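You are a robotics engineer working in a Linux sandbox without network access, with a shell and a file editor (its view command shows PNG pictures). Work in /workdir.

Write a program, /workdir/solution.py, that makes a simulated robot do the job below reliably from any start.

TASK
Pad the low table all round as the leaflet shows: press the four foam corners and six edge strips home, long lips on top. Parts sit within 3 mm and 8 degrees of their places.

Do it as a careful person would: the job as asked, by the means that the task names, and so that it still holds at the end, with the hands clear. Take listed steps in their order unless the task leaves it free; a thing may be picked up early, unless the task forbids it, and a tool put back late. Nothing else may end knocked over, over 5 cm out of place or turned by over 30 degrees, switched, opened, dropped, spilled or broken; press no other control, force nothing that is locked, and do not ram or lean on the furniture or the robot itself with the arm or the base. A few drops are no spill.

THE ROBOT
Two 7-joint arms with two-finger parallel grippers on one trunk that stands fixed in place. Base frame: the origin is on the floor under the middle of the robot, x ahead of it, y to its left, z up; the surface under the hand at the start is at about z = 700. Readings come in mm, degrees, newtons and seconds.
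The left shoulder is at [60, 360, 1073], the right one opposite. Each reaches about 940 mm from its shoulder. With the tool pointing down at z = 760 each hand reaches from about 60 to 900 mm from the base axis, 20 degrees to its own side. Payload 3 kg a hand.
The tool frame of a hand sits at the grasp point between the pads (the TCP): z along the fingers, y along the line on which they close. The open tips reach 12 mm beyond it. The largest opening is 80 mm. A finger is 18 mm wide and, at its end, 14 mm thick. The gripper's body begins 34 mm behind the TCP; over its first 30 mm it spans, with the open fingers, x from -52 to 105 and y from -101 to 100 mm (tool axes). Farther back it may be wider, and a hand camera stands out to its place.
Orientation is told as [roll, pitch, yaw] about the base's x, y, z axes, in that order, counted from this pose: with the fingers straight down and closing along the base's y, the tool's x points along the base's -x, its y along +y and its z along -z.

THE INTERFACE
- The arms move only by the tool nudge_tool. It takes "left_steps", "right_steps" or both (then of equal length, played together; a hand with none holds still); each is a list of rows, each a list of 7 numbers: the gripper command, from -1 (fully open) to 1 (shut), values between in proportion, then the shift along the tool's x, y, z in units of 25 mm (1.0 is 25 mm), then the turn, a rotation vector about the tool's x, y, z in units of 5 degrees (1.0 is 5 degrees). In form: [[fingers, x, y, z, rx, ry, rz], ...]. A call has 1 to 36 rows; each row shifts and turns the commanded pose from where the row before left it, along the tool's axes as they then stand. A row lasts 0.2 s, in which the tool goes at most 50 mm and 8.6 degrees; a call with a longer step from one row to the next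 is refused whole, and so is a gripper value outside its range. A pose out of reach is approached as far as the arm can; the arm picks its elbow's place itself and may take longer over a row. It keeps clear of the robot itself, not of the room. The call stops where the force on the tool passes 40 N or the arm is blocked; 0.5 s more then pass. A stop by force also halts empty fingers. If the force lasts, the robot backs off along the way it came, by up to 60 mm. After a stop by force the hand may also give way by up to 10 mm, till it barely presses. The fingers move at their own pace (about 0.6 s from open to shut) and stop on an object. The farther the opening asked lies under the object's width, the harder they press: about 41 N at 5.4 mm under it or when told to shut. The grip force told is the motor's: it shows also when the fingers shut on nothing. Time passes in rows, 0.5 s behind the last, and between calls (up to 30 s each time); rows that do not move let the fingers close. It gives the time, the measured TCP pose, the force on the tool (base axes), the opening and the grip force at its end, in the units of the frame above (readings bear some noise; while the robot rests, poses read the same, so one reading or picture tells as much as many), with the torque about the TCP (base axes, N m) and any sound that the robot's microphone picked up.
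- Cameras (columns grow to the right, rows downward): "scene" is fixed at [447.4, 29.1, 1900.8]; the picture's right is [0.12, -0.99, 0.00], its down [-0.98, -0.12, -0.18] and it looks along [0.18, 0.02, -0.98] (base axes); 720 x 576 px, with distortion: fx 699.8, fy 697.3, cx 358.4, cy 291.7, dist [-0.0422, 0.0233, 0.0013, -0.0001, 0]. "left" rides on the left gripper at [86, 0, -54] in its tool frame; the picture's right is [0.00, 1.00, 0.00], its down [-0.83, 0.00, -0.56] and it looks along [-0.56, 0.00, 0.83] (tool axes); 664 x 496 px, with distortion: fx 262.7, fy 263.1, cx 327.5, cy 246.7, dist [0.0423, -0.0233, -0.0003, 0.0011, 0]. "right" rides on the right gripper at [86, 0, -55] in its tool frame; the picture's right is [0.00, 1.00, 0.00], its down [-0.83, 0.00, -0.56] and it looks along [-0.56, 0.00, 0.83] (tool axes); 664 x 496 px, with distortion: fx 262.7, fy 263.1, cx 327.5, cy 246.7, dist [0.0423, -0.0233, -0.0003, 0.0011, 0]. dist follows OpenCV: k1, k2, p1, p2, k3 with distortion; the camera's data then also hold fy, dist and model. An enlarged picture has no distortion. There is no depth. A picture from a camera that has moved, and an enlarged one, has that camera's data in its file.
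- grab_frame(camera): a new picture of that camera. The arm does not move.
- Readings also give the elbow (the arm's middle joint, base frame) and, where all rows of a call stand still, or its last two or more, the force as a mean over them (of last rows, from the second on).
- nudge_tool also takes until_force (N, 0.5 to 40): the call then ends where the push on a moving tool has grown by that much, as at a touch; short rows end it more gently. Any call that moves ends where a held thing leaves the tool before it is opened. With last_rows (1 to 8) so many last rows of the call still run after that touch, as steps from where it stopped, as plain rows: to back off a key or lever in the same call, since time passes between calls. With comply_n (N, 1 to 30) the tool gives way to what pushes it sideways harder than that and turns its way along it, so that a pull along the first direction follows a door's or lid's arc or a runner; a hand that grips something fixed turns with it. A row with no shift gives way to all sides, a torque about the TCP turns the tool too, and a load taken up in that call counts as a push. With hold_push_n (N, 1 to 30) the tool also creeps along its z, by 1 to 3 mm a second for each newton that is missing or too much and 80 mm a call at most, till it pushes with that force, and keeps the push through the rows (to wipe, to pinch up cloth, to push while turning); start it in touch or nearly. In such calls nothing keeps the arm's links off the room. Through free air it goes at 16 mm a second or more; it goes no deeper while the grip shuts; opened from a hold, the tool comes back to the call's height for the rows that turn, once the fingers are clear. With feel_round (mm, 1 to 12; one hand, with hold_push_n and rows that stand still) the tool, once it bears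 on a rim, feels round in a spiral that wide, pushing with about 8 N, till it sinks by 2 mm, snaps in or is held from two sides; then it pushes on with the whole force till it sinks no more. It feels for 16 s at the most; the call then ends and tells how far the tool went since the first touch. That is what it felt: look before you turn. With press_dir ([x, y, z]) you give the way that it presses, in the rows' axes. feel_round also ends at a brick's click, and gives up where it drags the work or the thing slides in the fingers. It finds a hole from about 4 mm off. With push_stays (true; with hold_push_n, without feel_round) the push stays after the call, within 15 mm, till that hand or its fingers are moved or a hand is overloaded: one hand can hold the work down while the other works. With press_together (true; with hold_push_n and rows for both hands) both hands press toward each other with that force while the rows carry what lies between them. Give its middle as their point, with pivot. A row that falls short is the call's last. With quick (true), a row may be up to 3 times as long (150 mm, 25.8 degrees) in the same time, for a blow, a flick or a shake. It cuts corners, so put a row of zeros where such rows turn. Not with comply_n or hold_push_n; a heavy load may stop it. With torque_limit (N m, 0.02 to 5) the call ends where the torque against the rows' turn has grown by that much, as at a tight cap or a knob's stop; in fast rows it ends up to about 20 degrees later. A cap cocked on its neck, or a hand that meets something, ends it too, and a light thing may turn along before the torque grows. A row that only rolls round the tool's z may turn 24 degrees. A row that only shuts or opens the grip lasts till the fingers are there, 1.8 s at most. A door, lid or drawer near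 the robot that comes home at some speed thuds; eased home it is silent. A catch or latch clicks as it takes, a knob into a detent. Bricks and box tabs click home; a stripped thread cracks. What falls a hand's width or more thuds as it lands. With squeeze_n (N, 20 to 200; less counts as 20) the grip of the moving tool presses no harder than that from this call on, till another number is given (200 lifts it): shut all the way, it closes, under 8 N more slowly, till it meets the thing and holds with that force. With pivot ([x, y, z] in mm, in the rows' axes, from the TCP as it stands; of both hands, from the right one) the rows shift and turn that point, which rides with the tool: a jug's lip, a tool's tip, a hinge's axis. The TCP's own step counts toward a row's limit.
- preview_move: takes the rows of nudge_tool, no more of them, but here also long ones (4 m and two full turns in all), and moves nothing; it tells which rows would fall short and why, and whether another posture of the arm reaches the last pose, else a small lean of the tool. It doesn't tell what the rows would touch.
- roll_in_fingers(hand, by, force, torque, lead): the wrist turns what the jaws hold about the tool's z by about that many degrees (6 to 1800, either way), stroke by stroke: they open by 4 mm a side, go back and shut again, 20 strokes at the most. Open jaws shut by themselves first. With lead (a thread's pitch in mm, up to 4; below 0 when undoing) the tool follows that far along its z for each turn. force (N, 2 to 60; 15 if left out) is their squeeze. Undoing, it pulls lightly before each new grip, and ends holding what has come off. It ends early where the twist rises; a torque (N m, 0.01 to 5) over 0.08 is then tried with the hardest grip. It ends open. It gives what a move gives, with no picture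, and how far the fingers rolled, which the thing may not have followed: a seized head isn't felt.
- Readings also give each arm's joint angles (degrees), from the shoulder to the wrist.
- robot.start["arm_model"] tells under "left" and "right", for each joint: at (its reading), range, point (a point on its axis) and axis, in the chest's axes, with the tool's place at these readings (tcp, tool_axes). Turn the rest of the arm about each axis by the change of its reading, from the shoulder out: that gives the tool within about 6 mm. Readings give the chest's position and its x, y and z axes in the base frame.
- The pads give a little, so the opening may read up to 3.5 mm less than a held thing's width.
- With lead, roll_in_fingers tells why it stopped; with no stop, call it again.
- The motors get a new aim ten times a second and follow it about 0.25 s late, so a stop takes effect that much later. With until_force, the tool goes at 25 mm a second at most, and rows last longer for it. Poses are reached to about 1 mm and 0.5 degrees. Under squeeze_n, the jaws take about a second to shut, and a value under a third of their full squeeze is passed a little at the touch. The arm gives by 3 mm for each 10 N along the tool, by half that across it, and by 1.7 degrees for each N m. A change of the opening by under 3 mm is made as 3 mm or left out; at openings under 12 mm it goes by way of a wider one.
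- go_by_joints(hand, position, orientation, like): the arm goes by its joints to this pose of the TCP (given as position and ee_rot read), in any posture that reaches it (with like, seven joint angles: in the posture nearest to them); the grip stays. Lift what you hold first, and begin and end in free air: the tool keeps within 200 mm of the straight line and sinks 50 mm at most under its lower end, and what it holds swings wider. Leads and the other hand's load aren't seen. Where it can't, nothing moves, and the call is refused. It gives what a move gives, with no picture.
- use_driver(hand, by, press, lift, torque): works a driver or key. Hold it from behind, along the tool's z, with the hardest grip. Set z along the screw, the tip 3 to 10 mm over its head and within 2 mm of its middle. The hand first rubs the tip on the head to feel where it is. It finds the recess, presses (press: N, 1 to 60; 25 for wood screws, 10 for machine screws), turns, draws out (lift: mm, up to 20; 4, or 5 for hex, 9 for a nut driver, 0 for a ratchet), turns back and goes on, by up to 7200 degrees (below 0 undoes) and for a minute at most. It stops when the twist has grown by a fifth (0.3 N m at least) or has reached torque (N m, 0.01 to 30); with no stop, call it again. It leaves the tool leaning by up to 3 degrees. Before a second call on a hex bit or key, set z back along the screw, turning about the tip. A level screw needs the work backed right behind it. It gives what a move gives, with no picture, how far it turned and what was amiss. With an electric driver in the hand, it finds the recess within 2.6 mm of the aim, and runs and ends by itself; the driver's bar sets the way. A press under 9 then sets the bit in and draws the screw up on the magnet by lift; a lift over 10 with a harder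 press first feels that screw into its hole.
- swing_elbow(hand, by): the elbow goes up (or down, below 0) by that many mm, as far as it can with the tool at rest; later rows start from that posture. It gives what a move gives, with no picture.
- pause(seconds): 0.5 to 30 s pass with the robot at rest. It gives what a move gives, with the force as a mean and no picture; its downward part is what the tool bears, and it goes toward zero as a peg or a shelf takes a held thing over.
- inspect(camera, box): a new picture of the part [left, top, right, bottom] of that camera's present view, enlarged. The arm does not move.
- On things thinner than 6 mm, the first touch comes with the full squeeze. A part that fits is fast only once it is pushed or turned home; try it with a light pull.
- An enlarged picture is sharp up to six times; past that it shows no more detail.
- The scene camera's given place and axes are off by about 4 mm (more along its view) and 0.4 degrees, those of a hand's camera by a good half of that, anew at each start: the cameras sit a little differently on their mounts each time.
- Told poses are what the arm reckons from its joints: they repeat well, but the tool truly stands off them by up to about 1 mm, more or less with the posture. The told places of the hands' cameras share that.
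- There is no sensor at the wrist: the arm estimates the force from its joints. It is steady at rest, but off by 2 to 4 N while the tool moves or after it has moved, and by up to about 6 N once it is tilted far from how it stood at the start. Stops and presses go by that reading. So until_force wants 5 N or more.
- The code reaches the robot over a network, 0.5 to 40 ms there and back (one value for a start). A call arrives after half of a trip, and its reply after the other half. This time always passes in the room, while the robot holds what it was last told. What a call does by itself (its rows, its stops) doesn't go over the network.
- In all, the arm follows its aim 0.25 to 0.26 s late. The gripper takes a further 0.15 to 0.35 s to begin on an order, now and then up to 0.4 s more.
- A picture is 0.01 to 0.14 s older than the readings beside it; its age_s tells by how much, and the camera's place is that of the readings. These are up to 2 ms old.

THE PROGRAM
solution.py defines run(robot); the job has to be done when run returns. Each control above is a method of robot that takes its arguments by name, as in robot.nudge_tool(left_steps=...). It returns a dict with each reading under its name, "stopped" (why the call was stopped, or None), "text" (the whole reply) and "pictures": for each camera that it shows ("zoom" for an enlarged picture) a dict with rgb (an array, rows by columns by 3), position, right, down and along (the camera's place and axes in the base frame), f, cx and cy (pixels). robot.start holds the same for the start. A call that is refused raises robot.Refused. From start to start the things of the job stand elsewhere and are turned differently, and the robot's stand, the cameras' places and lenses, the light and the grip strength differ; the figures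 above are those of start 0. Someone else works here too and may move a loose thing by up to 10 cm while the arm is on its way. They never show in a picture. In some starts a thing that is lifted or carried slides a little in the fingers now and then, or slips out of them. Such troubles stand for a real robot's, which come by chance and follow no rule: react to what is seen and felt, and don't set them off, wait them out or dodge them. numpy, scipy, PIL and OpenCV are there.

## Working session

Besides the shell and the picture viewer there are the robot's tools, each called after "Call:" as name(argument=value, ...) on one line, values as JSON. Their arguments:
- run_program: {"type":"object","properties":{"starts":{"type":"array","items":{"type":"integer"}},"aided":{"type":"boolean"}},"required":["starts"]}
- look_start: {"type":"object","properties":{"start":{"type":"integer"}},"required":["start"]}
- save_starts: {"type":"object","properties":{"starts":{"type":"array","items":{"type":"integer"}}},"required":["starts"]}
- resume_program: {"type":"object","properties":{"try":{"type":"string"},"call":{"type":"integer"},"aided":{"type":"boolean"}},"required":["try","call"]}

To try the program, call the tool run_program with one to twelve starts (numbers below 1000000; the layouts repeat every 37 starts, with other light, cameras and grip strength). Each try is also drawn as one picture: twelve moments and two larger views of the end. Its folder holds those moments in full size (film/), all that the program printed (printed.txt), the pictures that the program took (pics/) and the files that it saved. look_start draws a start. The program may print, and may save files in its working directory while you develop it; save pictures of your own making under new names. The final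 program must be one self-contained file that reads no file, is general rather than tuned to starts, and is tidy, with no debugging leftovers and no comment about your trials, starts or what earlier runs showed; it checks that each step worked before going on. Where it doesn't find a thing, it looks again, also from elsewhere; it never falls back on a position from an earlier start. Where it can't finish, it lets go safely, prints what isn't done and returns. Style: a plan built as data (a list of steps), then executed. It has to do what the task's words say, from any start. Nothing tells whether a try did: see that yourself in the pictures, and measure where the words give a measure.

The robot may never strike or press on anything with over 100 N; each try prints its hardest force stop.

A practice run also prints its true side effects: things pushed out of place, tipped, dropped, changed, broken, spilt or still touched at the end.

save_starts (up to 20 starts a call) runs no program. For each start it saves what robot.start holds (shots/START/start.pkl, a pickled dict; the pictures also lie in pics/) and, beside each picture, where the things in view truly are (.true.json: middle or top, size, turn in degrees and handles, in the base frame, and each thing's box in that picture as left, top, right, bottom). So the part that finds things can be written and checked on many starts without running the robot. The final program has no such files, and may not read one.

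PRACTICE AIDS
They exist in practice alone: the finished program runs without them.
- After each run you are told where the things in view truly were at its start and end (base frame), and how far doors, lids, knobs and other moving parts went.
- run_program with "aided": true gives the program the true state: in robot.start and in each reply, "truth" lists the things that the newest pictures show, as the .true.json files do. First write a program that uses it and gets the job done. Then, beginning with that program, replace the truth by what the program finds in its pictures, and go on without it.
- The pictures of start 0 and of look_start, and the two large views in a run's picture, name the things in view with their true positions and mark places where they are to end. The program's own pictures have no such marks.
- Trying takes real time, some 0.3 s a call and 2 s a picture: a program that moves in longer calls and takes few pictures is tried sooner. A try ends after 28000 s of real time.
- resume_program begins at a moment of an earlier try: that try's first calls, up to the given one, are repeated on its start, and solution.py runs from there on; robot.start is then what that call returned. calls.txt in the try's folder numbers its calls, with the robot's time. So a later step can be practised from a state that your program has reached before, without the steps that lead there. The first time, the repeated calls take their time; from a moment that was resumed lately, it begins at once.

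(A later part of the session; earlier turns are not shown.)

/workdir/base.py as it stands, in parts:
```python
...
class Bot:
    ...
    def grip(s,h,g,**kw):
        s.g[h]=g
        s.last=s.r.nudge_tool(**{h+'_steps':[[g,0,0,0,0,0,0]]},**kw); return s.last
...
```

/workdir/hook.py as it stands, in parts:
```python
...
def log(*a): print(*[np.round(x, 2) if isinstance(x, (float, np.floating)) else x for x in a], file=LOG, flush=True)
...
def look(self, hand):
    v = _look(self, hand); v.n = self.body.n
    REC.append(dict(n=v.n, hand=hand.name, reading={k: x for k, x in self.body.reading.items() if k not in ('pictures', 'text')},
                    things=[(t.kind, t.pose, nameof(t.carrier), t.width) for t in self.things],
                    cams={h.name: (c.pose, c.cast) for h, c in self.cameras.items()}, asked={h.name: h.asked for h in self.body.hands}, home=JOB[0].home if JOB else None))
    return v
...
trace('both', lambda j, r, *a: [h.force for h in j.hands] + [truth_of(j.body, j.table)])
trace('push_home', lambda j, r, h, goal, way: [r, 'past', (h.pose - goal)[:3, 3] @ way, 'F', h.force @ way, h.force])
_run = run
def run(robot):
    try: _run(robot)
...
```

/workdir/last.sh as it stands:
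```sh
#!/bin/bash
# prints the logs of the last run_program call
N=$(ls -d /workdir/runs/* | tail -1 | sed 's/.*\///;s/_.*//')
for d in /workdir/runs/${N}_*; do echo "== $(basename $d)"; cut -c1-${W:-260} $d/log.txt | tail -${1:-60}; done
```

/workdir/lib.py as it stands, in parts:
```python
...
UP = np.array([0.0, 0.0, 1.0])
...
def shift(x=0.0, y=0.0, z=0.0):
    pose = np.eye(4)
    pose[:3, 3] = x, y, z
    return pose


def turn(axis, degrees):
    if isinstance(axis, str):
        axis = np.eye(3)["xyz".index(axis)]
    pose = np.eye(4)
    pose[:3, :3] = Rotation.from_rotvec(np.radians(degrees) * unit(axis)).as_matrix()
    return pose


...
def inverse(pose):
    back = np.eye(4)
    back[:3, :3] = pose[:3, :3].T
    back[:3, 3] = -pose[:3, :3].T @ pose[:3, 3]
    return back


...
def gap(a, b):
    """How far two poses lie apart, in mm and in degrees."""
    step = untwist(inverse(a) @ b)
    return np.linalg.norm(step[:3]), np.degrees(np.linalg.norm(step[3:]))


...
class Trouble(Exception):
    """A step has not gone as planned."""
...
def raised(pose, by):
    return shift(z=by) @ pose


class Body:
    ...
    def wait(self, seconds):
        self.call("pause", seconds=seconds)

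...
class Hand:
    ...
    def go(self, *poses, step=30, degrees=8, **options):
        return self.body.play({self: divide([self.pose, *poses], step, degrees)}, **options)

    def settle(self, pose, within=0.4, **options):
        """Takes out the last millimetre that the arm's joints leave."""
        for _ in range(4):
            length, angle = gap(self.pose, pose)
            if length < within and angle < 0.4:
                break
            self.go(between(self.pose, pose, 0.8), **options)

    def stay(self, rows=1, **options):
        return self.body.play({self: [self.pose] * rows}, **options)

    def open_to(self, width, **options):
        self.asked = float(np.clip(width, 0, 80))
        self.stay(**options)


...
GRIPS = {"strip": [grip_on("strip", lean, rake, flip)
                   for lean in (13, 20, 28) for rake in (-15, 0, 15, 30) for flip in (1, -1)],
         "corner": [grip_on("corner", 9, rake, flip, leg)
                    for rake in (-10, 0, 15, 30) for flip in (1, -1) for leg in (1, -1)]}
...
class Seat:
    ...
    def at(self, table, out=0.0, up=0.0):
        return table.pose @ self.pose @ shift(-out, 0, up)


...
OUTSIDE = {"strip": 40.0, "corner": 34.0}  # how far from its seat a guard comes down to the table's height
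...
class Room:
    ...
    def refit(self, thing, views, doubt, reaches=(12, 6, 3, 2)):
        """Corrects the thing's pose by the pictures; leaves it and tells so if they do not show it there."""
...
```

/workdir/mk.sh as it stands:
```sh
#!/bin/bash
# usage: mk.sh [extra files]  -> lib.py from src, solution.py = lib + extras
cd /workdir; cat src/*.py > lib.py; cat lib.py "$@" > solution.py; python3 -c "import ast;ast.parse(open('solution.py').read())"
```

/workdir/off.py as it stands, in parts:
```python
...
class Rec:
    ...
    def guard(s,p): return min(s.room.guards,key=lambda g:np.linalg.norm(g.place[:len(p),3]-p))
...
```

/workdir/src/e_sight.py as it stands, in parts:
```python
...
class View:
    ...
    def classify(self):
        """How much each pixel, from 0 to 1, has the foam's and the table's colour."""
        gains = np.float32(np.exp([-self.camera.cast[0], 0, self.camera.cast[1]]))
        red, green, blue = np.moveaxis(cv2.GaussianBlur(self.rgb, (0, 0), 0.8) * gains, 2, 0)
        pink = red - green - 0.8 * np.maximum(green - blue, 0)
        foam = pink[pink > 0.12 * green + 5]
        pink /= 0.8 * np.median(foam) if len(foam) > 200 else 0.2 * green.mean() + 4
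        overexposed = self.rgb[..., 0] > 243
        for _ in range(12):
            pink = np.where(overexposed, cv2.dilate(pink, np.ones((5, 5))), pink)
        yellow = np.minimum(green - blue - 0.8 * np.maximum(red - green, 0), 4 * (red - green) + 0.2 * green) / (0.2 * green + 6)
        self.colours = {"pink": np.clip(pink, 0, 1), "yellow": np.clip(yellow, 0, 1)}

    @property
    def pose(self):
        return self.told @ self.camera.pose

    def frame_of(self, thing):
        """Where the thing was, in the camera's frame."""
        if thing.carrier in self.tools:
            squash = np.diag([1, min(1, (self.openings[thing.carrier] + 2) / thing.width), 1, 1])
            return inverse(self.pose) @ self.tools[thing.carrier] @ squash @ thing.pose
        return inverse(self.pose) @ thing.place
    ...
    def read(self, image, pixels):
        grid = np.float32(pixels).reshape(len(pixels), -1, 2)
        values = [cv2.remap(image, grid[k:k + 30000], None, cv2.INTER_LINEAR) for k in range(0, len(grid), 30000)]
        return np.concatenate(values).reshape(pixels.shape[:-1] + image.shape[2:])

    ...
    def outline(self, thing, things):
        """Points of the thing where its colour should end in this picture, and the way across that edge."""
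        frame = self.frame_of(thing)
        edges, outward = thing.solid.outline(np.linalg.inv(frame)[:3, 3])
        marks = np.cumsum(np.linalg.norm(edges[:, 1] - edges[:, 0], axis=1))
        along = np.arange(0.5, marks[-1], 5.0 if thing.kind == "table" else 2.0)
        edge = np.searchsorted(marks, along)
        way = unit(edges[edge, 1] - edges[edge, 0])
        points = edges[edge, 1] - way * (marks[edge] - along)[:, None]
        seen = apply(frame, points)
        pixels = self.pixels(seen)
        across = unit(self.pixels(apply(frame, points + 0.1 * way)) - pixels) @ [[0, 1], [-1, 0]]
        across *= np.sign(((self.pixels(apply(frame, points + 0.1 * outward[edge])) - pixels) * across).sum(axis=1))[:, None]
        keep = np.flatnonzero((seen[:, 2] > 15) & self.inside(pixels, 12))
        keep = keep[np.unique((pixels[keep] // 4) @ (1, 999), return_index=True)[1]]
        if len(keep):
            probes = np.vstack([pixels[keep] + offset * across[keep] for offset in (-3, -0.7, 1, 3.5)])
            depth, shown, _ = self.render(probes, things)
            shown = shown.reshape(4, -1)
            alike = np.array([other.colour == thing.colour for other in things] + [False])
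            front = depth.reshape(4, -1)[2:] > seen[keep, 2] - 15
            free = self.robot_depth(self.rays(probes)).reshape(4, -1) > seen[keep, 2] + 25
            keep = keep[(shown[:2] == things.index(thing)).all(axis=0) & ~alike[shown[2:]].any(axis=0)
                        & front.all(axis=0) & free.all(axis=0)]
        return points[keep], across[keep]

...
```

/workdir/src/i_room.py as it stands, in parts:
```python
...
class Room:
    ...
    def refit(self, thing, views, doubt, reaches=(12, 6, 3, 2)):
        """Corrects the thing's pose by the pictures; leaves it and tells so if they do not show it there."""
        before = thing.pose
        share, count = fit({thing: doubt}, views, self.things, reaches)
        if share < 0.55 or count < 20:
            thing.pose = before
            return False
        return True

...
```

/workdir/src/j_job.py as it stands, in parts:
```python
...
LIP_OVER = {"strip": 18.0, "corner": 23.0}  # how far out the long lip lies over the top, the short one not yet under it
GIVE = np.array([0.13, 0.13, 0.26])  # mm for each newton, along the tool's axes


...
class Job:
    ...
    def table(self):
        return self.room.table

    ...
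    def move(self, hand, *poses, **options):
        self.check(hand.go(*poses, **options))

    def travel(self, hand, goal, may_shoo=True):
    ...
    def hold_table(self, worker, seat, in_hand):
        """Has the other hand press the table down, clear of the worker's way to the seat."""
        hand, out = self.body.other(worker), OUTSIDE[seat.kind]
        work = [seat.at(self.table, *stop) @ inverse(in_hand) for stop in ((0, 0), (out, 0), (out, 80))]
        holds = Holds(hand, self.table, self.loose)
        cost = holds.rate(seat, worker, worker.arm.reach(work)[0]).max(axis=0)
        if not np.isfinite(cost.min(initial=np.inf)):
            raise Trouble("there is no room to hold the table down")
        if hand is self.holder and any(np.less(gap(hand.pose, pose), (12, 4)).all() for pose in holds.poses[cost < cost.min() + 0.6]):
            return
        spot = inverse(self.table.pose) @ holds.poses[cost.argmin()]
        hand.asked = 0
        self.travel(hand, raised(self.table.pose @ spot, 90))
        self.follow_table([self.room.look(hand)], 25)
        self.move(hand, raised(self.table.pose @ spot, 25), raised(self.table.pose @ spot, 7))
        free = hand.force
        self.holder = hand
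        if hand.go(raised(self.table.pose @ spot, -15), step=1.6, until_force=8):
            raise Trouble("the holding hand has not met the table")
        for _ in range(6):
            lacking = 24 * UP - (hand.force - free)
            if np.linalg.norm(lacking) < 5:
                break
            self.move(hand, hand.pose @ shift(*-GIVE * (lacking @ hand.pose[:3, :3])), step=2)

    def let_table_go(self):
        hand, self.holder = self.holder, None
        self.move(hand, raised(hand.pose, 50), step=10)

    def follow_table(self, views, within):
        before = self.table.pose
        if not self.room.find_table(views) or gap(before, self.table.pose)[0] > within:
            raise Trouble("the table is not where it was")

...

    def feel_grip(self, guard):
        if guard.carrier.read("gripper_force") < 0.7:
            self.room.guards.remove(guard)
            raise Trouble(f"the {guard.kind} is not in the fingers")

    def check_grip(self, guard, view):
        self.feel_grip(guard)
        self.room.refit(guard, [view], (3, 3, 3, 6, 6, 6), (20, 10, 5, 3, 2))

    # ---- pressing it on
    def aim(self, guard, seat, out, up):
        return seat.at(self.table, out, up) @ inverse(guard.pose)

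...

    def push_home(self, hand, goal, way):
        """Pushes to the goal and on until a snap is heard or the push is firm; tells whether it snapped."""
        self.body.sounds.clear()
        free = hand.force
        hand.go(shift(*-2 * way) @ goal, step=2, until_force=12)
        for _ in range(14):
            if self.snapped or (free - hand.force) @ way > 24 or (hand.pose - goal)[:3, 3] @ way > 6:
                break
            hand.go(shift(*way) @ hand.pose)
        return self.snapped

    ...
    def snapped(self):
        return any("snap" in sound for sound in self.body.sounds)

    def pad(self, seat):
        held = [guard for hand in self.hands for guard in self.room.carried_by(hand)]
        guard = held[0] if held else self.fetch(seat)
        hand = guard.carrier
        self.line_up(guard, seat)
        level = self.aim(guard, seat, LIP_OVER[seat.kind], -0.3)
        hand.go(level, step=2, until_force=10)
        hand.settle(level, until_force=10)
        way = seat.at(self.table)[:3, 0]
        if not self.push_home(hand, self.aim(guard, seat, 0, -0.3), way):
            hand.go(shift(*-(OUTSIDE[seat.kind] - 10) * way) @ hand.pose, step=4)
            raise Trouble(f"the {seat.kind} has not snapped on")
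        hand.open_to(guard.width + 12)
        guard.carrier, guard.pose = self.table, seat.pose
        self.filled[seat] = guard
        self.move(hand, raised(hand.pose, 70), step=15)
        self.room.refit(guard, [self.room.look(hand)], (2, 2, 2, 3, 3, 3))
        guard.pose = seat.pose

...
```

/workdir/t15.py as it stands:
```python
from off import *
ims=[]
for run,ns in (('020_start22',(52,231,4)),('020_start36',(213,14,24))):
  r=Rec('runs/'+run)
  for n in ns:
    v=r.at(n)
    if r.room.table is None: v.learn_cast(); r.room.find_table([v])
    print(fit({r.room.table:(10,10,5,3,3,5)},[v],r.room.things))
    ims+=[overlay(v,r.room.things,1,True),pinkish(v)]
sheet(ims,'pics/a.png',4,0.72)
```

```bash
cd /workdir; python3 - <<'E'
s=open('src/e_sight.py').read()
s=s.replace('''        self.colours = {"pink": np.clip(pink, 0, 1), "yellow": np.clip(yellow, 0, 1)}
''','''        shaded_yellow = np.minimum(np.log((green + 4) / (blue + 4)) - 0.36, np.log((red + 4) / (green + 4))) / 0.16
        self.colours = {"pink": np.clip(pink, 0, 1), "yellow": np.clip(np.maximum(yellow, shaded_yellow), 0, 1)}
''')
s=s.replace('5.0 if thing.kind == "table" else 2.0','3.0 if thing.kind == "table" else 2.0')
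open('src/e_sight.py','w').write(s)

s=open('src/j_job.py').read()
old=s[s.index("        if hand is self.holder and any("):s.index("    def let_table_go(self):")]
new='''        good_enough = holds.poses[cost < cost.min() + 0.6]
        if not (hand is self.holder and any(np.less(gap(hand.pose, pose), (12, 4)).all() for pose in good_enough)):
            self.touch_table(hand, inverse(self.table.pose) @ holds.poses[cost.argmin()])
        for _ in range(3):
            if hand.force @ UP > 0.7 * HOLD_FORCE:
                return
            hand.stay(5, hold_push_n=HOLD_FORCE, press_dir=list(-hand.pose[2, :3]), push_stays=True)
        raise Trouble("the table is not held down")

    def touch_table(self, hand, spot):
        hand.asked = 0
        self.travel(hand, raised(self.table.pose @ spot, 90))
        self.follow_table([self.room.look(hand)], 25)
        self.move(hand, raised(self.table.pose @ spot, 25), raised(self.table.pose @ spot, 6))
        self.holder = hand
        if hand.go(raised(self.table.pose @ spot, -12), step=0.7, until_force=6):
            raise Trouble("the holding hand has not met the table")

'''
s=s.replace(old,new)
s=s.replace('''GIVE = np.array([0.13, 0.13, 0.26])  # mm for each newton, along the tool's axes
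''','''HOLD_FORCE, FIRMEST_PUSH = 27.0, 27.0
''')
old=s[s.index("    def feel_grip(self, guard):"):s.index("    def check_grip(")]
new='''    def feel_grip(self, guard):
        for _ in range(3):
            if guard.carrier.read("gripper_force") > 0.55:
                return
            self.body.wait(0.5)
        self.room.guards.remove(guard)
        raise Trouble(f"the {guard.kind} is not in the fingers")

'''
s=s.replace(old,new)
old=s[s.index("    def push_home(self"):s.index("    @property\n    def snapped")]
new='''    def rest_on_top(self, hand, goal):
        """Lowers the long lip until it bears lightly on the table's top."""
        free, up = hand.force, self.table.pose[:3, 2]
        hand.go(goal, step=1, until_force=10)
        for _ in range(4):
            lacking = 4.0 - (hand.force - free) @ up
            if abs(lacking) < 2.2:
                break
            hand.go(shift(*-0.28 * lacking * up) @ hand.pose)
        return free

    def push_home(self, hand, goal, way, free):
        """Pushes to the goal and on until a snap is heard or the push is firm; tells whether it snapped."""
        self.body.sounds.clear()
        hand.go(shift(*((goal - hand.pose)[:3, 3] @ way - 9) * way) @ hand.pose, step=1.5, until_force=12)
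        for _ in range(20):
            if self.snapped or (free - hand.force) @ way > FIRMEST_PUSH or (hand.pose - goal)[:3, 3] @ way > 6:
                break
            hand.go(shift(*1.5 * way) @ hand.pose, step=0.8)
        return self.snapped

'''
s=s.replace(old,new)
old=s[s.index("        level = self.aim(guard, seat, LIP_OVER"):s.index("            hand.go(shift(*-(OUTSIDE")]
new='''        free = self.rest_on_top(hand, self.aim(guard, seat, LIP_OVER[seat.kind], 0))
        way = seat.at(self.table)[:3, 0]
        if not self.push_home(hand, self.aim(guard, seat, 0, 0), way, free):
'''
s=s.replace(old,new)
open('src/j_job.py','w').write(s)
s=open('src/i_room.py').read()
s=s.replace("if share < 0.55 or count < 20:","if share < 0.5 or count < 20:")
open('src/i_room.py','w').write(s)
s=open('hook.py').read()
s=s.replace("lambda j, r, h, goal, way: [r, 'past', (h.pose - goal)[:3, 3] @ way, 'F', h.force @ way, h.force])","lambda j, r, h, goal, way, free: [r, 'past', (h.pose - goal)[:3, 3] @ way, 'F', h.force @ way, h.force, 'hold', j.holder.force, 'curve', *CURVE])\ntrace('rest_on_top', lambda j, r, h, goal: ['dz', (h.pose - goal)[:3, 3] @ j.table.pose[:3, 2], h.force - r])")
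s=s.replace("_run = run\n","""CURVE = []; _push = Job.push_home
def push_home(self, hand, goal, way, free):
    CURVE.clear(); go = hand.go
    def g(*a, **k):
        r = go(*a, **k); CURVE.append(f'{(hand.pose - goal)[:3, 3] @ way:.0f}:{(free - hand.force) @ way:.0f}'); return r
    hand.go = g
    try: return _push(self, hand, goal, way, free)
    finally: del hand.go
Job.push_home = push_home
_run = run
""")
open('hook.py','w').write(s)
E
./mk.sh hook.py; python3 t15.py
```

```text
(0.8115942028985508, 56)
(0.7604166666666666, 73)
(0.940677966101695, 111)
(0.9848484848484849, 65)
(0.7553191489361702, 142)
(0.8481012658227848, 201)
```

Call:
run_program(starts=[22,36], aided=true)

```text
start 22: the program ran to its end; ended at 384 s after 295 calls; force stops 1, the hardest at 40 N; side effects: low table is still touched; picture: runs/023_start22/film.png
truly, at the start (base frame, mm): low table middle [547.0, 56.0, 780.0], turned 18.0 degrees; foam corner piece middle [568.0, 305.0, 732.0], turned 41.0 degrees; foam corner piece middle [567.0, -256.0, 732.0], turned 44.0 degrees; foam corner piece middle [567.0, -354.0, 732.0], turned 47.0 degrees; foam corner piece middle [566.0, 399.0, 732.0], turned 50.0 degrees; foam edge strip middle [661.0, 365.0, 732.0], turned -88.0 degrees; foam edge strip middle [661.0, -305.0, 732.0], turned -93.0 degrees; foam edge strip middle [733.0, 365.0, 732.0], turned -91.0 degrees; foam edge strip middle [733.0, -305.0, 732.0], turned -88.0 degrees; foam edge strip middle [805.0, 365.0, 732.0], turned -93.0 degrees; foam edge strip middle [805.0, -305.0, 732.0], turned -91.0 degrees
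truly, at the end (base frame, mm): low table middle [547.0, 59.0, 780.0], turned 17.0 degrees; foam corner piece middle [583.0, 258.0, 732.0], turned 10.0 degrees; foam corner piece middle [748.0, 6.0, 857.0], turned 62.0 degrees; foam corner piece middle [555.0, 415.0, 732.0], turned 57.0 degrees; foam edge strip middle [661.0, 365.0, 732.0], turned -88.0 degrees; foam edge strip middle [646.0, -36.0, 851.0], turned 17.0 degrees; foam edge strip middle [733.0, 365.0, 732.0], turned -91.0 degrees; foam edge strip middle [512.0, -77.0, 843.0], turned 17.0 degrees; foam edge strip middle [805.0, 365.0, 732.0], turned -93.0 degrees; foam edge strip middle [805.0, -305.0, 732.0], turned -91.0 degrees; dark work board middle [785.0, 30.0, 707.0], turned -90.0 degrees; guard leaflet middle [979.0, 30.0, 848.0], turned -90.0 degrees
press on one corner of the second long side: stopped in row 16 (left hand): the held thing left the tool; the commanded pose is now the measured one
press on one corner of the second long side: the corner is not in the fingers
press on one corner of the second long side: stopped in row 2 (right hand): the force on the tool passed its limit at 40 N (the readings are from after the stop); the commanded pose is now the measured one
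press on one corner of the second long side: the corner is not in the fingers
Not done: press on one corner of the second long side; press on the other corner of the second long side; press on the strip of one short side; press on the strip of the other short side; press on one strip of the second long side; press on the other strip of the second long side; put the table back; take the hands away

start 36: the program ran to its end; ended at 349 s after 226 calls; force stops 0; side effects: none; picture: runs/023_start36/film.png
truly, at the start (base frame, mm): low table middle [710.0, 80.0, 788.0], turned -90.0 degrees; foam corner piece middle [618.0, 355.0, 732.0], turned 41.0 degrees; foam corner piece middle [617.0, -206.0, 732.0], turned 44.0 degrees; foam corner piece middle [617.0, -304.0, 732.0], turned 47.0 degrees; foam corner piece middle [616.0, 449.0, 732.0], turned 50.0 degrees; foam edge strip middle [711.0, 415.0, 732.0], turned -88.0 degrees; foam edge strip middle [711.0, -255.0, 732.0], turned -93.0 degrees; foam edge strip middle [783.0, 415.0, 732.0], turned -91.0 degrees; foam edge strip middle [783.0, -255.0, 732.0], turned -88.0 degrees; foam edge strip middle [855.0, 415.0, 732.0], turned -93.0 degrees; foam edge strip middle [855.0, -255.0, 732.0], turned -91.0 degrees; sponge middle [572.0, -435.0, 716.0]
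truly, at the end (base frame, mm): low table middle [562.0, 76.0, 781.0], turned -80.0 degrees; foam corner piece middle [630.0, 271.0, 861.0], turned 145.0 degrees; foam corner piece middle [617.0, -206.0, 732.0], turned 44.0 degrees; foam corner piece middle [693.0, -84.0, 858.0], turned 55.0 degrees; foam corner piece middle [616.0, 449.0, 732.0], turned 50.0 degrees; foam edge strip middle [711.0, 415.0, 732.0], turned -88.0 degrees; foam edge strip middle [711.0, -255.0, 732.0], turned -93.0 degrees; foam edge strip middle [659.0, 164.0, 861.0], turned 100.0 degrees; foam edge strip middle [783.0, -255.0, 732.0], turned -88.0 degrees; foam edge strip middle [786.0, 44.0, 726.0], turned 100.0 degrees; foam edge strip middle [855.0, -255.0, 732.0], turned -91.0 degrees; spray bottle trigger middle [833.0, -681.0, 925.0], turned to -0.0 degrees (shut 0.0, open 20.0); sponge middle [572.0, -435.0, 716.0]
truly, parts that move: spray bottle trigger turns from 0 (shut) to 20 (open) degrees: -0 at the start, -0 to -0 on the way, -0 at the end
press on the other corner of the first long side: stopped in row 1 (right hand): the held thing left the tool; the commanded pose is now the measured one
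press on the other strip of the first long side: the strip is not in the fingers
press on the other strip of the first long side: no strip can be brought there
press on the other strip of the first long side: no strip can be brought there
press on the other strip of the first long side: no strip can be brought there
Not done: press on the other strip of the first long side; press on one corner of the second long side; press on the other corner of the second long side; press on the strip of one short side; press on the strip of the other short side; press on one strip of the second long side; press on the other strip of the second long side; put the table back; take the hands away
```

```bash
cd /workdir; W=200 ./last.sh 1000 | grep -v ' fit .* ok' | grep -v 'changed by as much' | head -150
```

```text
== 023_start22
#0 t=0 survey
  #10 survey [ 0.2 -0.6 -6.6  0.1 -0.  -0.4] [-2.1 -1.2 -0.  -0.2  0.1 -0.2] 10 [543.4  55.4 847.9] err [0.2 0.4 0.8] dyaw 0.3 tilt 3.2/3
#10 t=20 bring_within_reach
#10 t=20 pad one corner of the first long side
  #10 choose right [ 567.4 -354.   735.8] grip 3
  #17 hold_table [-9.6  1.9 27.5] [45.8 65.4 19.1]
  #30 hold_table [-9.2  1.5 27.6] [45.9 65.3 19.1]
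  #56 rest_on_top dz -0.86 [0.6 0.3 1.9]
    #67  ['heard: snap']
  #67 push_home True past -1.46 F -18.78 [18.8 -4.3  1.5] hold [-9.9  2.  28.1] curve -10:5 -9:5 -7:6 -6:6 -5:6 -4:6 -3:9 -3:11 -3:14 -2:16 -1:18
#70 t=96 pad the other corner of the first long side
  #70 choose right [ 567.8 -255.8  732.8] grip 10
  #72 hold_table [-8.8  1.3 27. ] [47.4 66.4 24.7]
  #83 hold_table [-7.9  1.2 26. ] [47.4 66.4 24.7]
  #105 rest_on_top dz -4.4 [-1.4  0.3  0.2]
    #116  ['heard: snap']
  #116 push_home True past 3.52 F -9.24 [-0.9 -9.9 -1.6] hold [-7.4  3.4 27.1] curve -8:1 -6:0 -5:1 -3:1 -2:1 -1:2 -1:4 -0:7 1:8 2:8 4:8
#119 t=153 pad one strip of the first long side
  #119 choose right [ 660.3 -305.4  732.2] grip 13
  #121 hold_table [-7.   2.7 27. ] [47.6 67.6 18.5]
  #134 hold_table [-7.   2.7 27.3] [47.7 67.5 18.5]
  #156 rest_on_top dz -1.88 [-0.3 -0.3  4. ]
    #167  ['heard: snap']
  #167 push_home True past 1.08 F -11.21 [  1.4 -11.3   8.3] hold [-6.4  3.  26.6] curve -10:3 -9:4 -7:3 -7:3 -6:4 -4:4 -3:5 -2:4 -1:6 0:7 1:8
#170 t=213 pad the other strip of the first long side
  #170 choose right [ 733.3 -304.7  731.7] grip 11
  #178 hold_table [-6.8  2.4 27.1] [-44.5  64.2  17.3]
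    #187 stopped in row 1 (right hand): the held thing left the tool; the commanded pose is now the measured one []
  #191 hold_table [-6.8  2.3 27.5] [-44.5  64.2  17.3]
  #219 rest_on_top dz -0.69 [-0.7 -0.8  1.9]
    #233  ['heard: snap']
  #233 push_home True past 1.33 F -21.53 [  3.1 -21.6   5.4] hold [-3.3  6.3 25.8] curve -10:2 -8:2 -7:2 -5:4 -4:4 -3:6 -3:9 -3:11 -2:13 -2:15 -1:16 -0:18 1:19 1:20
#236 t=291 pad one corner of the second long side
  #236 choose left [568.6 305.3 733.8] grip 4
  #244 hold_table [-7.1 -6.3 25.4] [-44.9 -64.1  17.5]
    #257 stopped in row 16 (left hand): the held thing left the tool; the commanded pose is now the measured one ['heard: thud']
  TROUBLE in pad stopped in row 16 (left hand): the held thing left the tool; the commanded pose is now the measured one
#257 t=325 recover
#258 t=326 pad one corner of the second long side
  #264 hold_table [-7.  -6.9 25.4] [-44.1 -64.4  17.2]
  TROUBLE in pad the corner is not in the fingers
#268 t=339 recover
    #269 stopped in row 2 (right hand): the force on the tool passed its limit at 40 N (the readings are from after the []
  TROUBLE in recover stopped in row 2 (right hand): the force on the tool passed its limit at 40 N (the readings are from after the stop); the commanded pose is now the me
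#269 t=340 recover
#269 t=340 search
#273 t=346 pad one corner of the second long side
  #273 choose left [566.4 399.1 734.5] grip 5
  #280 hold_table [-7.2 -8.1 27.8] [ 45.6 -64.3  17.7]
  TROUBLE in pad the corner is not in the fingers
== 023_start36
#0 t=0 survey
  #10 survey [-0.4 -0.5 -3.8 -0.2 -0.2  0.2] [-0.8 -0.2  1.4  0.1 -0.1  0.2] 10 [709.9  79.4 855.5] err [-0.5 -0.3  0.3] dyaw -0.1 tilt 0.4/0
#10 t=20 bring_within_reach
  #17 both [ 0.6  9.4 -0.5] [-1.2 -7.6 -0.7] err [ 0.7  0.3 -0.7] dyaw -0.2 tilt 0.3/0
  #18 both [ 2.1  8.  -6.4] [-0.4 -9.  -6.6] err [  1.9  -0.7 -27.7] dyaw -0.2 tilt 0.3/0
  #19 both [ 0.7  9.8 -6.2] [  3.9 -12.6  -5.1] err [   2.4 -149.7  -27.6] dyaw -12.2 tilt 0.3/1
  #20 both [-0.3  6.5  2.4] [ 1.7 -5.1  2.6] err [3.9 0.9 7.3] dyaw 0.9 tilt 0.4/6
  #21 both [ 1.6 -0.4 -0.2] [-1.1 -1.6  0.2] err [ 3.7 -0.1  7.3] dyaw 0.9 tilt 0.4/6
  #22 both [ 1.  -1.  -0.2] [ 0.9  0.5 -0.9] err [ 3.7 -0.1  7.3] dyaw 0.9 tilt 0.4/6
#24 t=78 pad one corner of the first long side
  #24 choose left [619.  353.9 734.5] grip 0
  #31 hold_table [-8.9 -8.1 29. ] [-44.9  64.6  17. ]
  #44 hold_table [-2.6 -3.6 25.8] [-44.6  62.7  16.8]
  #61 rest_on_top dz -0.45 [ 0.8 -0.1  1.9]
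    #70  ['heard: snap']
  #70 push_home True past 0.14 F -4.15 [2.4 2.9 5.7] hold [-1.2 -2.9 25.3] curve -10:3 -9:2 -7:2 -6:3 -4:2 -3:2 -1:3 -1:4 0:4
#73 t=142 pad the other corner of the first long side
  #73 choose right [ 615.  -306.7  739.4] grip 6
  #81 hold_table [-7.5  7.5 26.6] [44.5 64.9 17.3]
    #88 stopped in row 1 (right hand): the held thing left the tool; the commanded pose is now the measured one []
  TROUBLE in pad stopped in row 1 (right hand): the held thing left the tool; the commanded pose is now the measured one
#88 t=169 recover
#89 t=171 pad the other corner of the first long side
  #95 hold_table [-8.2  6.7 27.3] [44.6 64.3 17.3]
  #117 rest_on_top dz 0.12 [-0.8  0.   1.8]
    #130  ['heard: snap']
  #130 push_home True past 2.96 F -12.93 [11.4 -6.6 -1.9] hold [-8.4  5.3 27.8] curve -11:4 -10:6 -9:7 -4:2 -4:2 -3:4 -1:3 1:4 1:5 1:8 2:11 2:12 3:12
#133 t=218 pad one strip of the first long side
  #133 choose left [783.  413.5 734.9] grip 4
  #141 hold_table [-4.8 -8.4 27. ] [45.3 64.8 19.1]
  #154 hold_table [-4.1 -8.3 27.4] [45.3 65.1 19. ]
  #182 rest_on_top dz -1.16 [0.9 1.2 3. ]
    #193  ['heard: snap']
  #193 push_home True past -0.44 F -17.13 [16.3  3.2  5.7] hold [-3.7 -8.2 28.4] curve -10:2 -8:3 -7:3 -6:3 -5:4 -3:4 -2:6 -2:8 -2:11 -1:14 -0:16
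#196 t=296 pad the other strip of the first long side
  #196 choose left [854.4 413.3 734.7] grip 10
  #204 hold_table [-5.3 -8.3 26.7] [-45.8  65.   18.7]
    #213 stopped in row 1 (left hand): the held thing left the tool; the commanded pose is now the measured one []
  #217 hold_table [-5.5 -5.  26.8] [-44.6  65.   18.9]
  TROUBLE in pad the strip is not in the fingers
#221 t=339 recover
#222 t=341 search
#226 t=349 pad the other strip of the first long side
  TROUBLE in choose no strip can be brought there
  TROUBLE in pad no strip can be brought there
#226 t=349 recover
#226 t=349 pad the other strip of the first long side
  TROUBLE in choose no strip can be brought there
  TROUBLE in pad no strip can be brought there
#226 t=349 recover
#226 t=349 pad the other strip of the first long side
  TROUBLE in choose no strip can be brought there
  TROUBLE in pad no strip can be brought there
```

```bash
cd /workdir; for d in runs/023_*; do echo $d; ls -l --time-style=full-iso $d | awk '{print $7,$9}'; ls -l --time-style=full-iso $d/pics | awk '{print $7,$9}' | sed -n '2p;8p;$p'; done; W=200 ./last.sh 1000 | grep -E ' fit (strip|corner) (left|right)' | awk '{print $1,$3,$4,$(NF-3),$(NF-1),$NF}' | tr '\n' ';' ; echo; sed -n '/#236 t/,$p' runs/023_start22/log.txt | cut -c1-170 | grep fit
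```

```text
runs/023_start22
 
00:00:00.000000000 calls.txt
14:19:28.064270588 film
00:00:00.000000000 film.png
14:18:48.960269379 log.txt
14:18:19.413243133 pics
14:18:48.960269379 printed.txt
14:18:48.963935394 rec.pkl
14:05:23.089890969 solution.py
00:00:00.000000000 000_left.json
00:00:00.000000000 003_left.json
00:00:00.000000000 321_left.png
runs/023_start36
 
00:00:00.000000000 calls.txt
14:16:13.568264574 film
00:00:00.000000000 film.png
14:15:52.792263932 log.txt
14:15:43.840911313 pics
14:15:52.792263932 printed.txt
14:15:52.796263932 rec.pkl
14:05:22.835887081 solution.py
00:00:00.000000000 000_left.json
00:00:00.000000000 003_left.json
00:00:00.000000000 258_right.png
#31 corner right 3.3/88 62.2 1.4N;#37 corner right 2.5/90 62.2 1.4N;#43 corner right 2.4/89 67.0 13.7N;#47 corner right 4.2/87 66.9 13.4N;#53 corner right 5.6/87 66.9 14.3N;#84 corner right 6.7/94 62.2 2.3N;#87 corner right 2.7/91 62.2 1.7N;#91 corner right 2.2/91 67.2 16.3N;#97 corner right 3.2/92 67.2 16.0N;#100 corner right 3.5/92 67.2 16.5N;#135 strip right 3.5/89 32.3 2.0N;#139 strip right 3.4/89 32.3 1.3N;#144 strip right 3.2/90 32.3 1.9N;#149 strip right 3.3/89 35.8 11.5N;#152 strip right 3.3/91 35.8 11.8N;#192 strip right 3.7/91 32.3 1.7N;#198 strip right 3.4/90 32.3 1.9N;#204 strip right 3.3/90 32.3 1.8N;#210 strip right 3.0/92 35.4 11.0N;#216 strip right 3.1/91 35.4 10.5N;#45 corner left 6.4/86 62.6 1.6N;#47 corner left 5.7/87 62.6 1.8N;#50 corner left 5.2/86 66.8 18.3N;#56 corner left 6.3/85 66.8 18.4N;#59 corner left 4.9/86 66.8 18.7N;#96 corner right 5.9/87 62.3 1.1N;#102 corner right 6.6/85 62.3 1.9N;#104 corner right 7.5/85 65.8 13.5N;#110 corner right 6.7/86 66.8 18.9N;#116 corner right 6.8/87 66.8 19.0N;#155 strip left 7.8/83 30.8 2.0N;#161 strip left 7.0/84 30.8 1.8N;#167 strip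 left 6.5/85 30.8 2.0N;#173 strip left 7.4/86 33.9 12.1N;#179 strip left 6.1/88 33.9 11.2N;
  #239 fit corner None ok 0.93 77 moved [ 0.1  0.5 -0.4 -0.5 -0.3 -0.1] err [-0.1 -0.1  1.4] dyaw -0.2 tilt 1.1/90 
  #241 fit table None ok 0.98 267 moved [ 0.7  0.8 -0.2  0.1 -0.  -0.4] err [ 0.1 -0.   1.1] dyaw 0.2 tilt 3.2/3 
  #247 fit corner None ok 0.92 192 moved [-0.2  0.3 -0.5 -0.5 -0.2  0.1] err [-0.4  0.3  1. ] dyaw -0.1 tilt 0.6/90 
  #261 fit table None ok 0.98 271 moved [ 0.2  0.2  0.1  0.   0.  -0. ] err [-0.1 -0.7  1.2] dyaw 0.2 tilt 3.1/3 
  #273 fit table None ok 0.95 422 moved [0.8 1.3 0.3 0.1 0.  0. ] err [1.  1.6 1.5] dyaw 0.2 tilt 3.1/3 
  #275 fit corner None ok 0.96 79 moved [ 0.6 -0.6 -0.9 -0.2  0.3 -0.1] err [ 0.3 -0.9  1.6] dyaw -0.1 tilt 0.5/90 
  #277 fit table None ok 0.97 296 moved [ 1.4 -0.9 -0.7 -0.4  0.4 -0.3] err [2.  0.3 0.9] dyaw -0.1 tilt 2.8/3 
  #283 fit corner None ok 0.84 160 moved [ 0.7  0.5  0.1 -0.3  0.1 -0. ] err [ 1.1 -0.4  1.6] dyaw -0.1 tilt 0.7/90 
```

View /workdir/runs/023_start22/film.png

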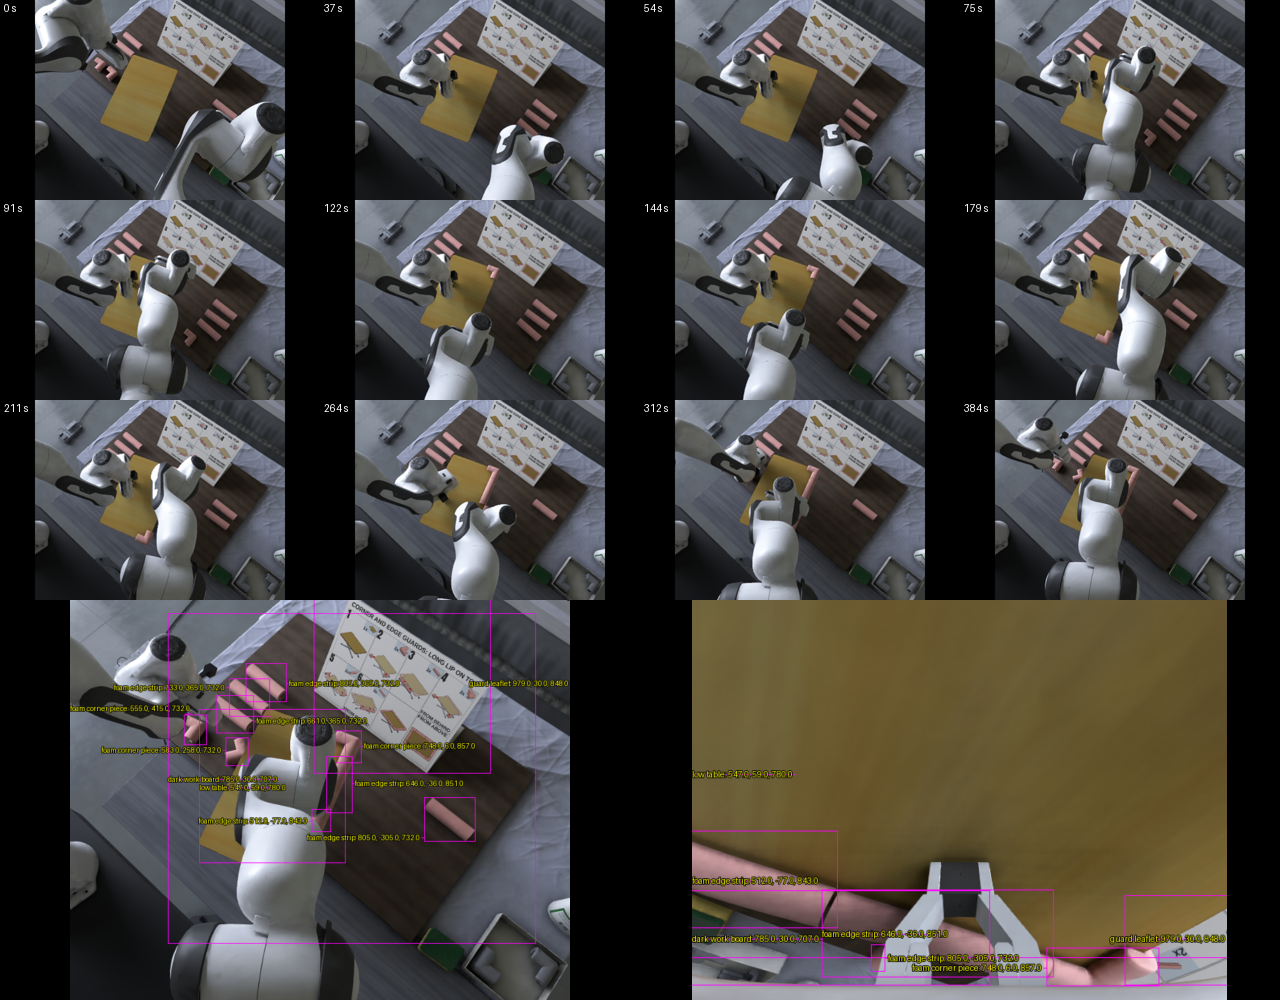

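```bash
cd /workdir; cat > x2.py <<'E'
def trial(job,hand,guard,grip,dz,squeeze):
    b=job.body; hand.asked=min(80,grip.width+14)
    hand.go(raised(guard.pose@grip.pose,35)); v=job.room.look(hand)
    if not job.room.refit(guard,[v],(8,8,.5,.5,.5,10),(25,12,6,3,2)): return False
    goal=raised(guard.pose@grip.pose,dz)
    hand.go(raised(goal,20),goal,step=6); hand.settle(goal); hand.open_to(grip.width-squeeze); b.wait(1.5)
    F=[float(hand.read('gripper_force'))]; p0=guard.pose
    guard.carrier,guard.pose,guard.width=hand,inverse(hand.pose)@guard.pose,grip.width
    hand.go(raised(goal,9),step=5); F.append(float(hand.read('gripper_force'))); up=raised(goal,9)
    for k in range(2):
        hand.go(shift(-35,0,10)@up@turn('z',8),up,step=40,degrees=8.4); F.append(float(hand.read('gripper_force')))
    log('== dz',dz,'squeeze',squeeze,'open',hand.opening,F)
    job.room.refit(guard,[job.room.look(hand)],(3,3,3,6,6,6),(20,10,5,3,2))
    hand.go(raised(goal,.5),step=3); hand.open_to(grip.width+14); b.wait(.6); guard.carrier,guard.pose=None,p0
    return True
def test(job):
    hand=job.hands[0]; guard=min(job.loose,key=lambda g:np.linalg.norm(g.pose[:2,3]-hand.pose[:2,3])+99*(g.kind!='corner'))
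    guard.pose[2,3]=732.2
    for dz,sq in ((0,6.5),(0,10),(0,15),(0,22),(1.5,10),(1.5,15),(3,15),(3,10),(1.5,6.5)):
        if not trial(job,hand,guard,GRIPS['corner'][4],dz,sq): break
    guard=min(job.loose,key=lambda g:np.linalg.norm(g.pose[:2,3]-(805,365))); grip=GRIPS['strip'][10]; guard.pose[2,3]=732.2
    hand.go(raised(hand.pose,60)); job.travel(hand,raised(guard.pose@grip.pose,60))
    for dz,sq in ((0,6.5),(0,10),(0,14),(1.5,10),(1.5,14),(3,14),(3,10),(1.5,6.5)):
        if not trial(job,hand,guard,grip,dz,sq): break
E
python3 res.py 023_start22 247 x2.py
```

```text
(no output)
```

Call:
resume_program(try="023_start22", call=247, aided=true)

```text
start 22: the program ran to its end; ended at 550 s after 235 calls; force stops 2, the hardest at 40 N; side effects: none; picture: runs/024_start22/film.png
truly, at the start (base frame, mm): low table middle [547.0, 56.0, 780.0], turned 18.0 degrees; foam corner piece middle [568.0, 305.0, 732.0], turned 41.0 degrees; foam corner piece middle [567.0, -256.0, 732.0], turned 44.0 degrees; foam corner piece middle [567.0, -354.0, 732.0], turned 47.0 degrees; foam corner piece middle [566.0, 399.0, 732.0], turned 50.0 degrees; foam edge strip middle [661.0, 365.0, 732.0], turned -88.0 degrees; foam edge strip middle [661.0, -305.0, 732.0], turned -93.0 degrees; foam edge strip middle [733.0, 365.0, 732.0], turned -91.0 degrees; foam edge strip middle [733.0, -305.0, 732.0], turned -88.0 degrees; foam edge strip middle [805.0, 365.0, 732.0], turned -93.0 degrees; foam edge strip middle [805.0, -305.0, 732.0], turned -91.0 degrees
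truly, at the end (base frame, mm): low table middle [547.0, 59.0, 780.0], turned 17.0 degrees; foam corner piece middle [555.0, 310.0, 732.0], turned 42.0 degrees; foam corner piece middle [404.0, -100.0, 837.0], turned -28.0 degrees; foam corner piece middle [748.0, 6.0, 857.0], turned 62.0 degrees; foam corner piece middle [566.0, 399.0, 732.0], turned 50.0 degrees; foam edge strip middle [661.0, 365.0, 732.0], turned -88.0 degrees; foam edge strip middle [646.0, -36.0, 851.0], turned 17.0 degrees; foam edge strip middle [730.0, 365.0, 732.0], turned -91.0 degrees; foam edge strip middle [512.0, -77.0, 843.0], turned 17.0 degrees; foam edge strip middle [829.0, 365.0, 726.0], turned -93.0 degrees; foam edge strip middle [805.0, -305.0, 732.0], turned -91.0 degrees; dark work board middle [785.0, 30.0, 707.0], turned -90.0 degrees; guard leaflet middle [979.0, 30.0, 848.0], turned -90.0 degrees
truly, parts that move: spray bottle trigger turns from 0 (shut) to 20 (open) degrees: -0 at the start, -0 to -0 on the way, -0 at the end
```

```bash
cd /workdir; W=170 ./last.sh 1000
```

```text
== 024_start22
  #249 fit corner None ok 0.92 120 moved [-0.8  0.9  0.3 -0.1 -0.1  0.1] err [-0.9  0.8  0.5] dyaw -0.1 tilt 0.9/90 
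    #253 stopped in row 1 (left hand): the held thing left the tool; the commanded pose is now the measured one []
== dz 0 squeeze 6.5 open 62.4 [7.1, 8.3, 0.9, 0.5]
  #256 fit corner left ok 0.65 87 moved [ 4.1  0.1 -6.8 -3.  -1.8  0.9] err [ 0.4 -1.9  2.6] dyaw 0.8 tilt 2.8/90 open 62.4 0.5N
  #261 fit corner None ok 0.89 115 moved [ 4.7  1.7  0.  -0.1 -0.1  1.1] err [-0.4  0.8  0.5] dyaw 0.1 tilt 0.7/90 
== dz 0 squeeze 10 open 58.9 [2.1, 2.0, 2.3, 1.8]
  #272 fit corner left ok 0.88 97 moved [-0.2  1.3  0.5  0.1  0.5  0.1] err [-1.3  1.3  0.4] dyaw 0.5 tilt 0.8/91 open 58.9 1.8N
  #277 fit corner None ok 0.95 119 moved [ 0.2  0.8  0.  -0.1 -0.  -0.5] err [-0.1  0.2  0.5] dyaw -0.5 tilt 0.6/90 
== dz 0 squeeze 15 open 54.2 [3.6, 3.7, 3.4, 3.5]
  #288 fit corner left ok 0.81 86 moved [ 0.2  2.4  0.3  2.3 -2.7  0.7] err [-0.7  1.8 -0.1] dyaw 0.2 tilt 2.9/93 open 54.2 3.5N
  #293 fit corner None ok 0.94 122 moved [ 1.2  2.   0.2 -0.1 -0.1 -0.4] err [-0.3  0.6  0.7] dyaw 0.1 tilt 0.5/90 
== dz 0 squeeze 22 open 48.5 [7.4, 7.6, 7.5, 7.8]
  #304 fit corner left ok 0.75 79 moved [0.9 1.8 0.3 0.5 0.1 1.8] err [-0.2  1.7  0.7] dyaw 2.0 tilt 1.0/90 open 48.5 7.8N
  #309 fit corner None ok 0.90 111 moved [ 1.1  0.7 -0.  -0.1 -0.   0.3] err [0.2 0.6 0.7] dyaw 0.4 tilt 0.4/90 
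== dz 1.5 squeeze 10 open 58.9 [1.8, 2.3, 2.2, 1.7]
  #320 fit corner left ok 0.82 94 moved [ 0.8  0.9 -0.5  0.7  1.   0.4] err [-0.6  1.9  0.3] dyaw 1.1 tilt 1.4/90 open 58.9 1.7N
  #325 fit corner None ok 0.91 118 moved [ 1.3 -0.4  0.1 -0.1 -0.   0.2] err [-0.7  0.8  0.8] dyaw -0.3 tilt 0.4/90 
== dz 1.5 squeeze 15 open 54.6 [3.8, 3.3, 4.1, 3.5]
  #336 fit corner left ok 0.75 85 moved [-0.6  1.5  0.2  0.1  0.6  1.1] err [-0.8  1.8 -0.1] dyaw 0.7 tilt 0.8/90 open 54.6 3.5N
  #341 fit corner None ok 0.91 111 moved [ 1.4  1.1 -0.1 -0.  -0.  -0.1] err [-0.   1.1  0.7] dyaw -0.4 tilt 0.3/90 
== dz 3 squeeze 15 open 54.6 [3.5, 4.0, 4.2, 4.3]
  #349 fit corner left ok 0.71 77 moved [0.  1.9 0.1 0.3 0.6 0.5] err [-1.   2.1  0.2] dyaw 0.2 tilt 1.3/89 open 54.6 4.3N
  #354 fit corner None ok 0.94 118 moved [ 0.4  0.2 -0.  -0.   0.   0.1] err [-0.3  0.6  0.7] dyaw -0.3 tilt 0.3/90 
== dz 3 squeeze 10 open 59.0 [1.7, 1.9, 2.2, 2.4]
  #363 fit corner left ok 0.82 89 moved [ 0.6  1.1 -0.3  0.9  0.9  0.5] err [-0.8  2.  -0. ] dyaw 0.4 tilt 1.7/89 open 59.0 2.4N
  #368 fit corner None ok 0.90 113 moved [ 1.8  0.2  0.1  0.  -0.  -0.1] err [0.1 0.7 0.8] dyaw -0.4 tilt 0.3/90 
    #376 stopped in row 1 (left hand): the held thing left the tool; the commanded pose is now the measured one []
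== dz 1.5 squeeze 6.5 open 61.8 [1.3, 1.7, 1.3, 1.5]
  #379 fit corner left ok 0.84 97 moved [ 0.4  1.7 -0.2  0.5  1.   0.7] err [-1.6  1.7 -0.4] dyaw 0.9 tilt 1.0/90 open 61.8 1.5N
  #386 fit strip None ok 0.70 99 moved [ 1.6  0.5  0.5 -0.4  0.2 -0.6] err [-0.4  0.5  0.7] dyaw 0.2 tilt 1.6/90 
== dz 0 squeeze 6.5 open 32.2 [2.1, 1.3, 1.9, 1.7]
  #397 fit strip left ok 0.97 126 moved [-1.5  0.5  0.7 -1.  -2.4 -0.3] err [-0.2  2.   0.7] dyaw 0.3 tilt 1.1/92 open 32.2 1.7N
  #402 fit strip None ok 0.84 114 moved [-0.   0.3  0.4 -0.6  0.2 -0.4] err [-0.5  1.7  1.1] dyaw -0.2 tilt 1.4/90 
== dz 0 squeeze 10 open 29.6 [3.5, 3.6, 3.2, 3.6]
  #413 fit strip left ok 0.96 126 moved [-0.6 -0.9 -0.3 -0.5 -1.8 -0.1] err [-0.9  1.   1. ] dyaw 0.1 tilt 0.7/91 open 29.6 3.6N
  #418 fit strip None ok 0.89 127 moved [-0.6  1.3  0.2 -0.7  0.2  0. ] err [-0.1  4.1  1.4] dyaw -0.2 tilt 1.4/90 
== dz 0 squeeze 14 open 26.2 [5.8, 6.4, 6.7, 5.8]
  #429 fit strip left ok 0.91 108 moved [-1.2 -3.5  1.  -0.4 -2.5 -0.2] err [-0.4  1.   2.8] dyaw -0.6 tilt 0.9/96 open 26.2 5.8N
  #434 fit strip None ok 0.88 127 moved [ 2.  -0.4  0.2 -0.2  0.1  0. ] err [-0.1  2.5  1.5] dyaw -0.1 tilt 1.5/90 
== dz 1.5 squeeze 10 open 29.4 [2.7, 3.1, 2.9, 3.2]
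  #445 fit strip left ok 0.85 107 moved [-1.3 -2.1  1.4 -0.3 -2.1 -0.1] err [-0.9  0.6  2.6] dyaw -0.2 tilt 1.2/95 open 29.4 3.2N
  #450 fit strip None ok 0.85 112 moved [ 0.3  1.1 -0.1 -0.2 -0.   0.1] err [-0.8  2.6  1.4] dyaw -0.1 tilt 1.6/90 
    #456 stopped in row 1 (left hand): the force on the tool passed its limit at 40 N (the readings are from after the  []
== dz 1.5 squeeze 14 open 25.8 [4.9, 5.8, 5.4, 5.1]
  #461 fit strip left ok 0.82 93 moved [-0.3 -1.3  1.8 -0.6 -6.3 -0.3] err [-0.7  0.5  3.6] dyaw -0.5 tilt 5.0/101 open 25.8 5.1N
  #466 fit strip None ok 0.88 128 moved [ 4.   1.8  0.1 -0.   0.   0.1] err [-0.7  3.2  1.4] dyaw 0.0 tilt 1.6/90 
    #472 stopped in row 1 (left hand): the force on the tool passed its limit at 40 N (the readings are from after the  []
== dz 3 squeeze 14 open 23.7 [0.7, 0.0, 0.0, 0.2]
  #477 fit strip left FAIL 0.43 61 moved [0. 0. 0. 0. 0. 0.] err [-21.4   3.7  11.5] dyaw 0.2 tilt 2.1/26 open 23.7 0.2N
  #482 fit strip None FAIL 0.44 68 moved [0. 0. 0. 0. 0. 0.] err [-18.8   3.2   6.9] dyaw 0.0 tilt 1.6/26 
```

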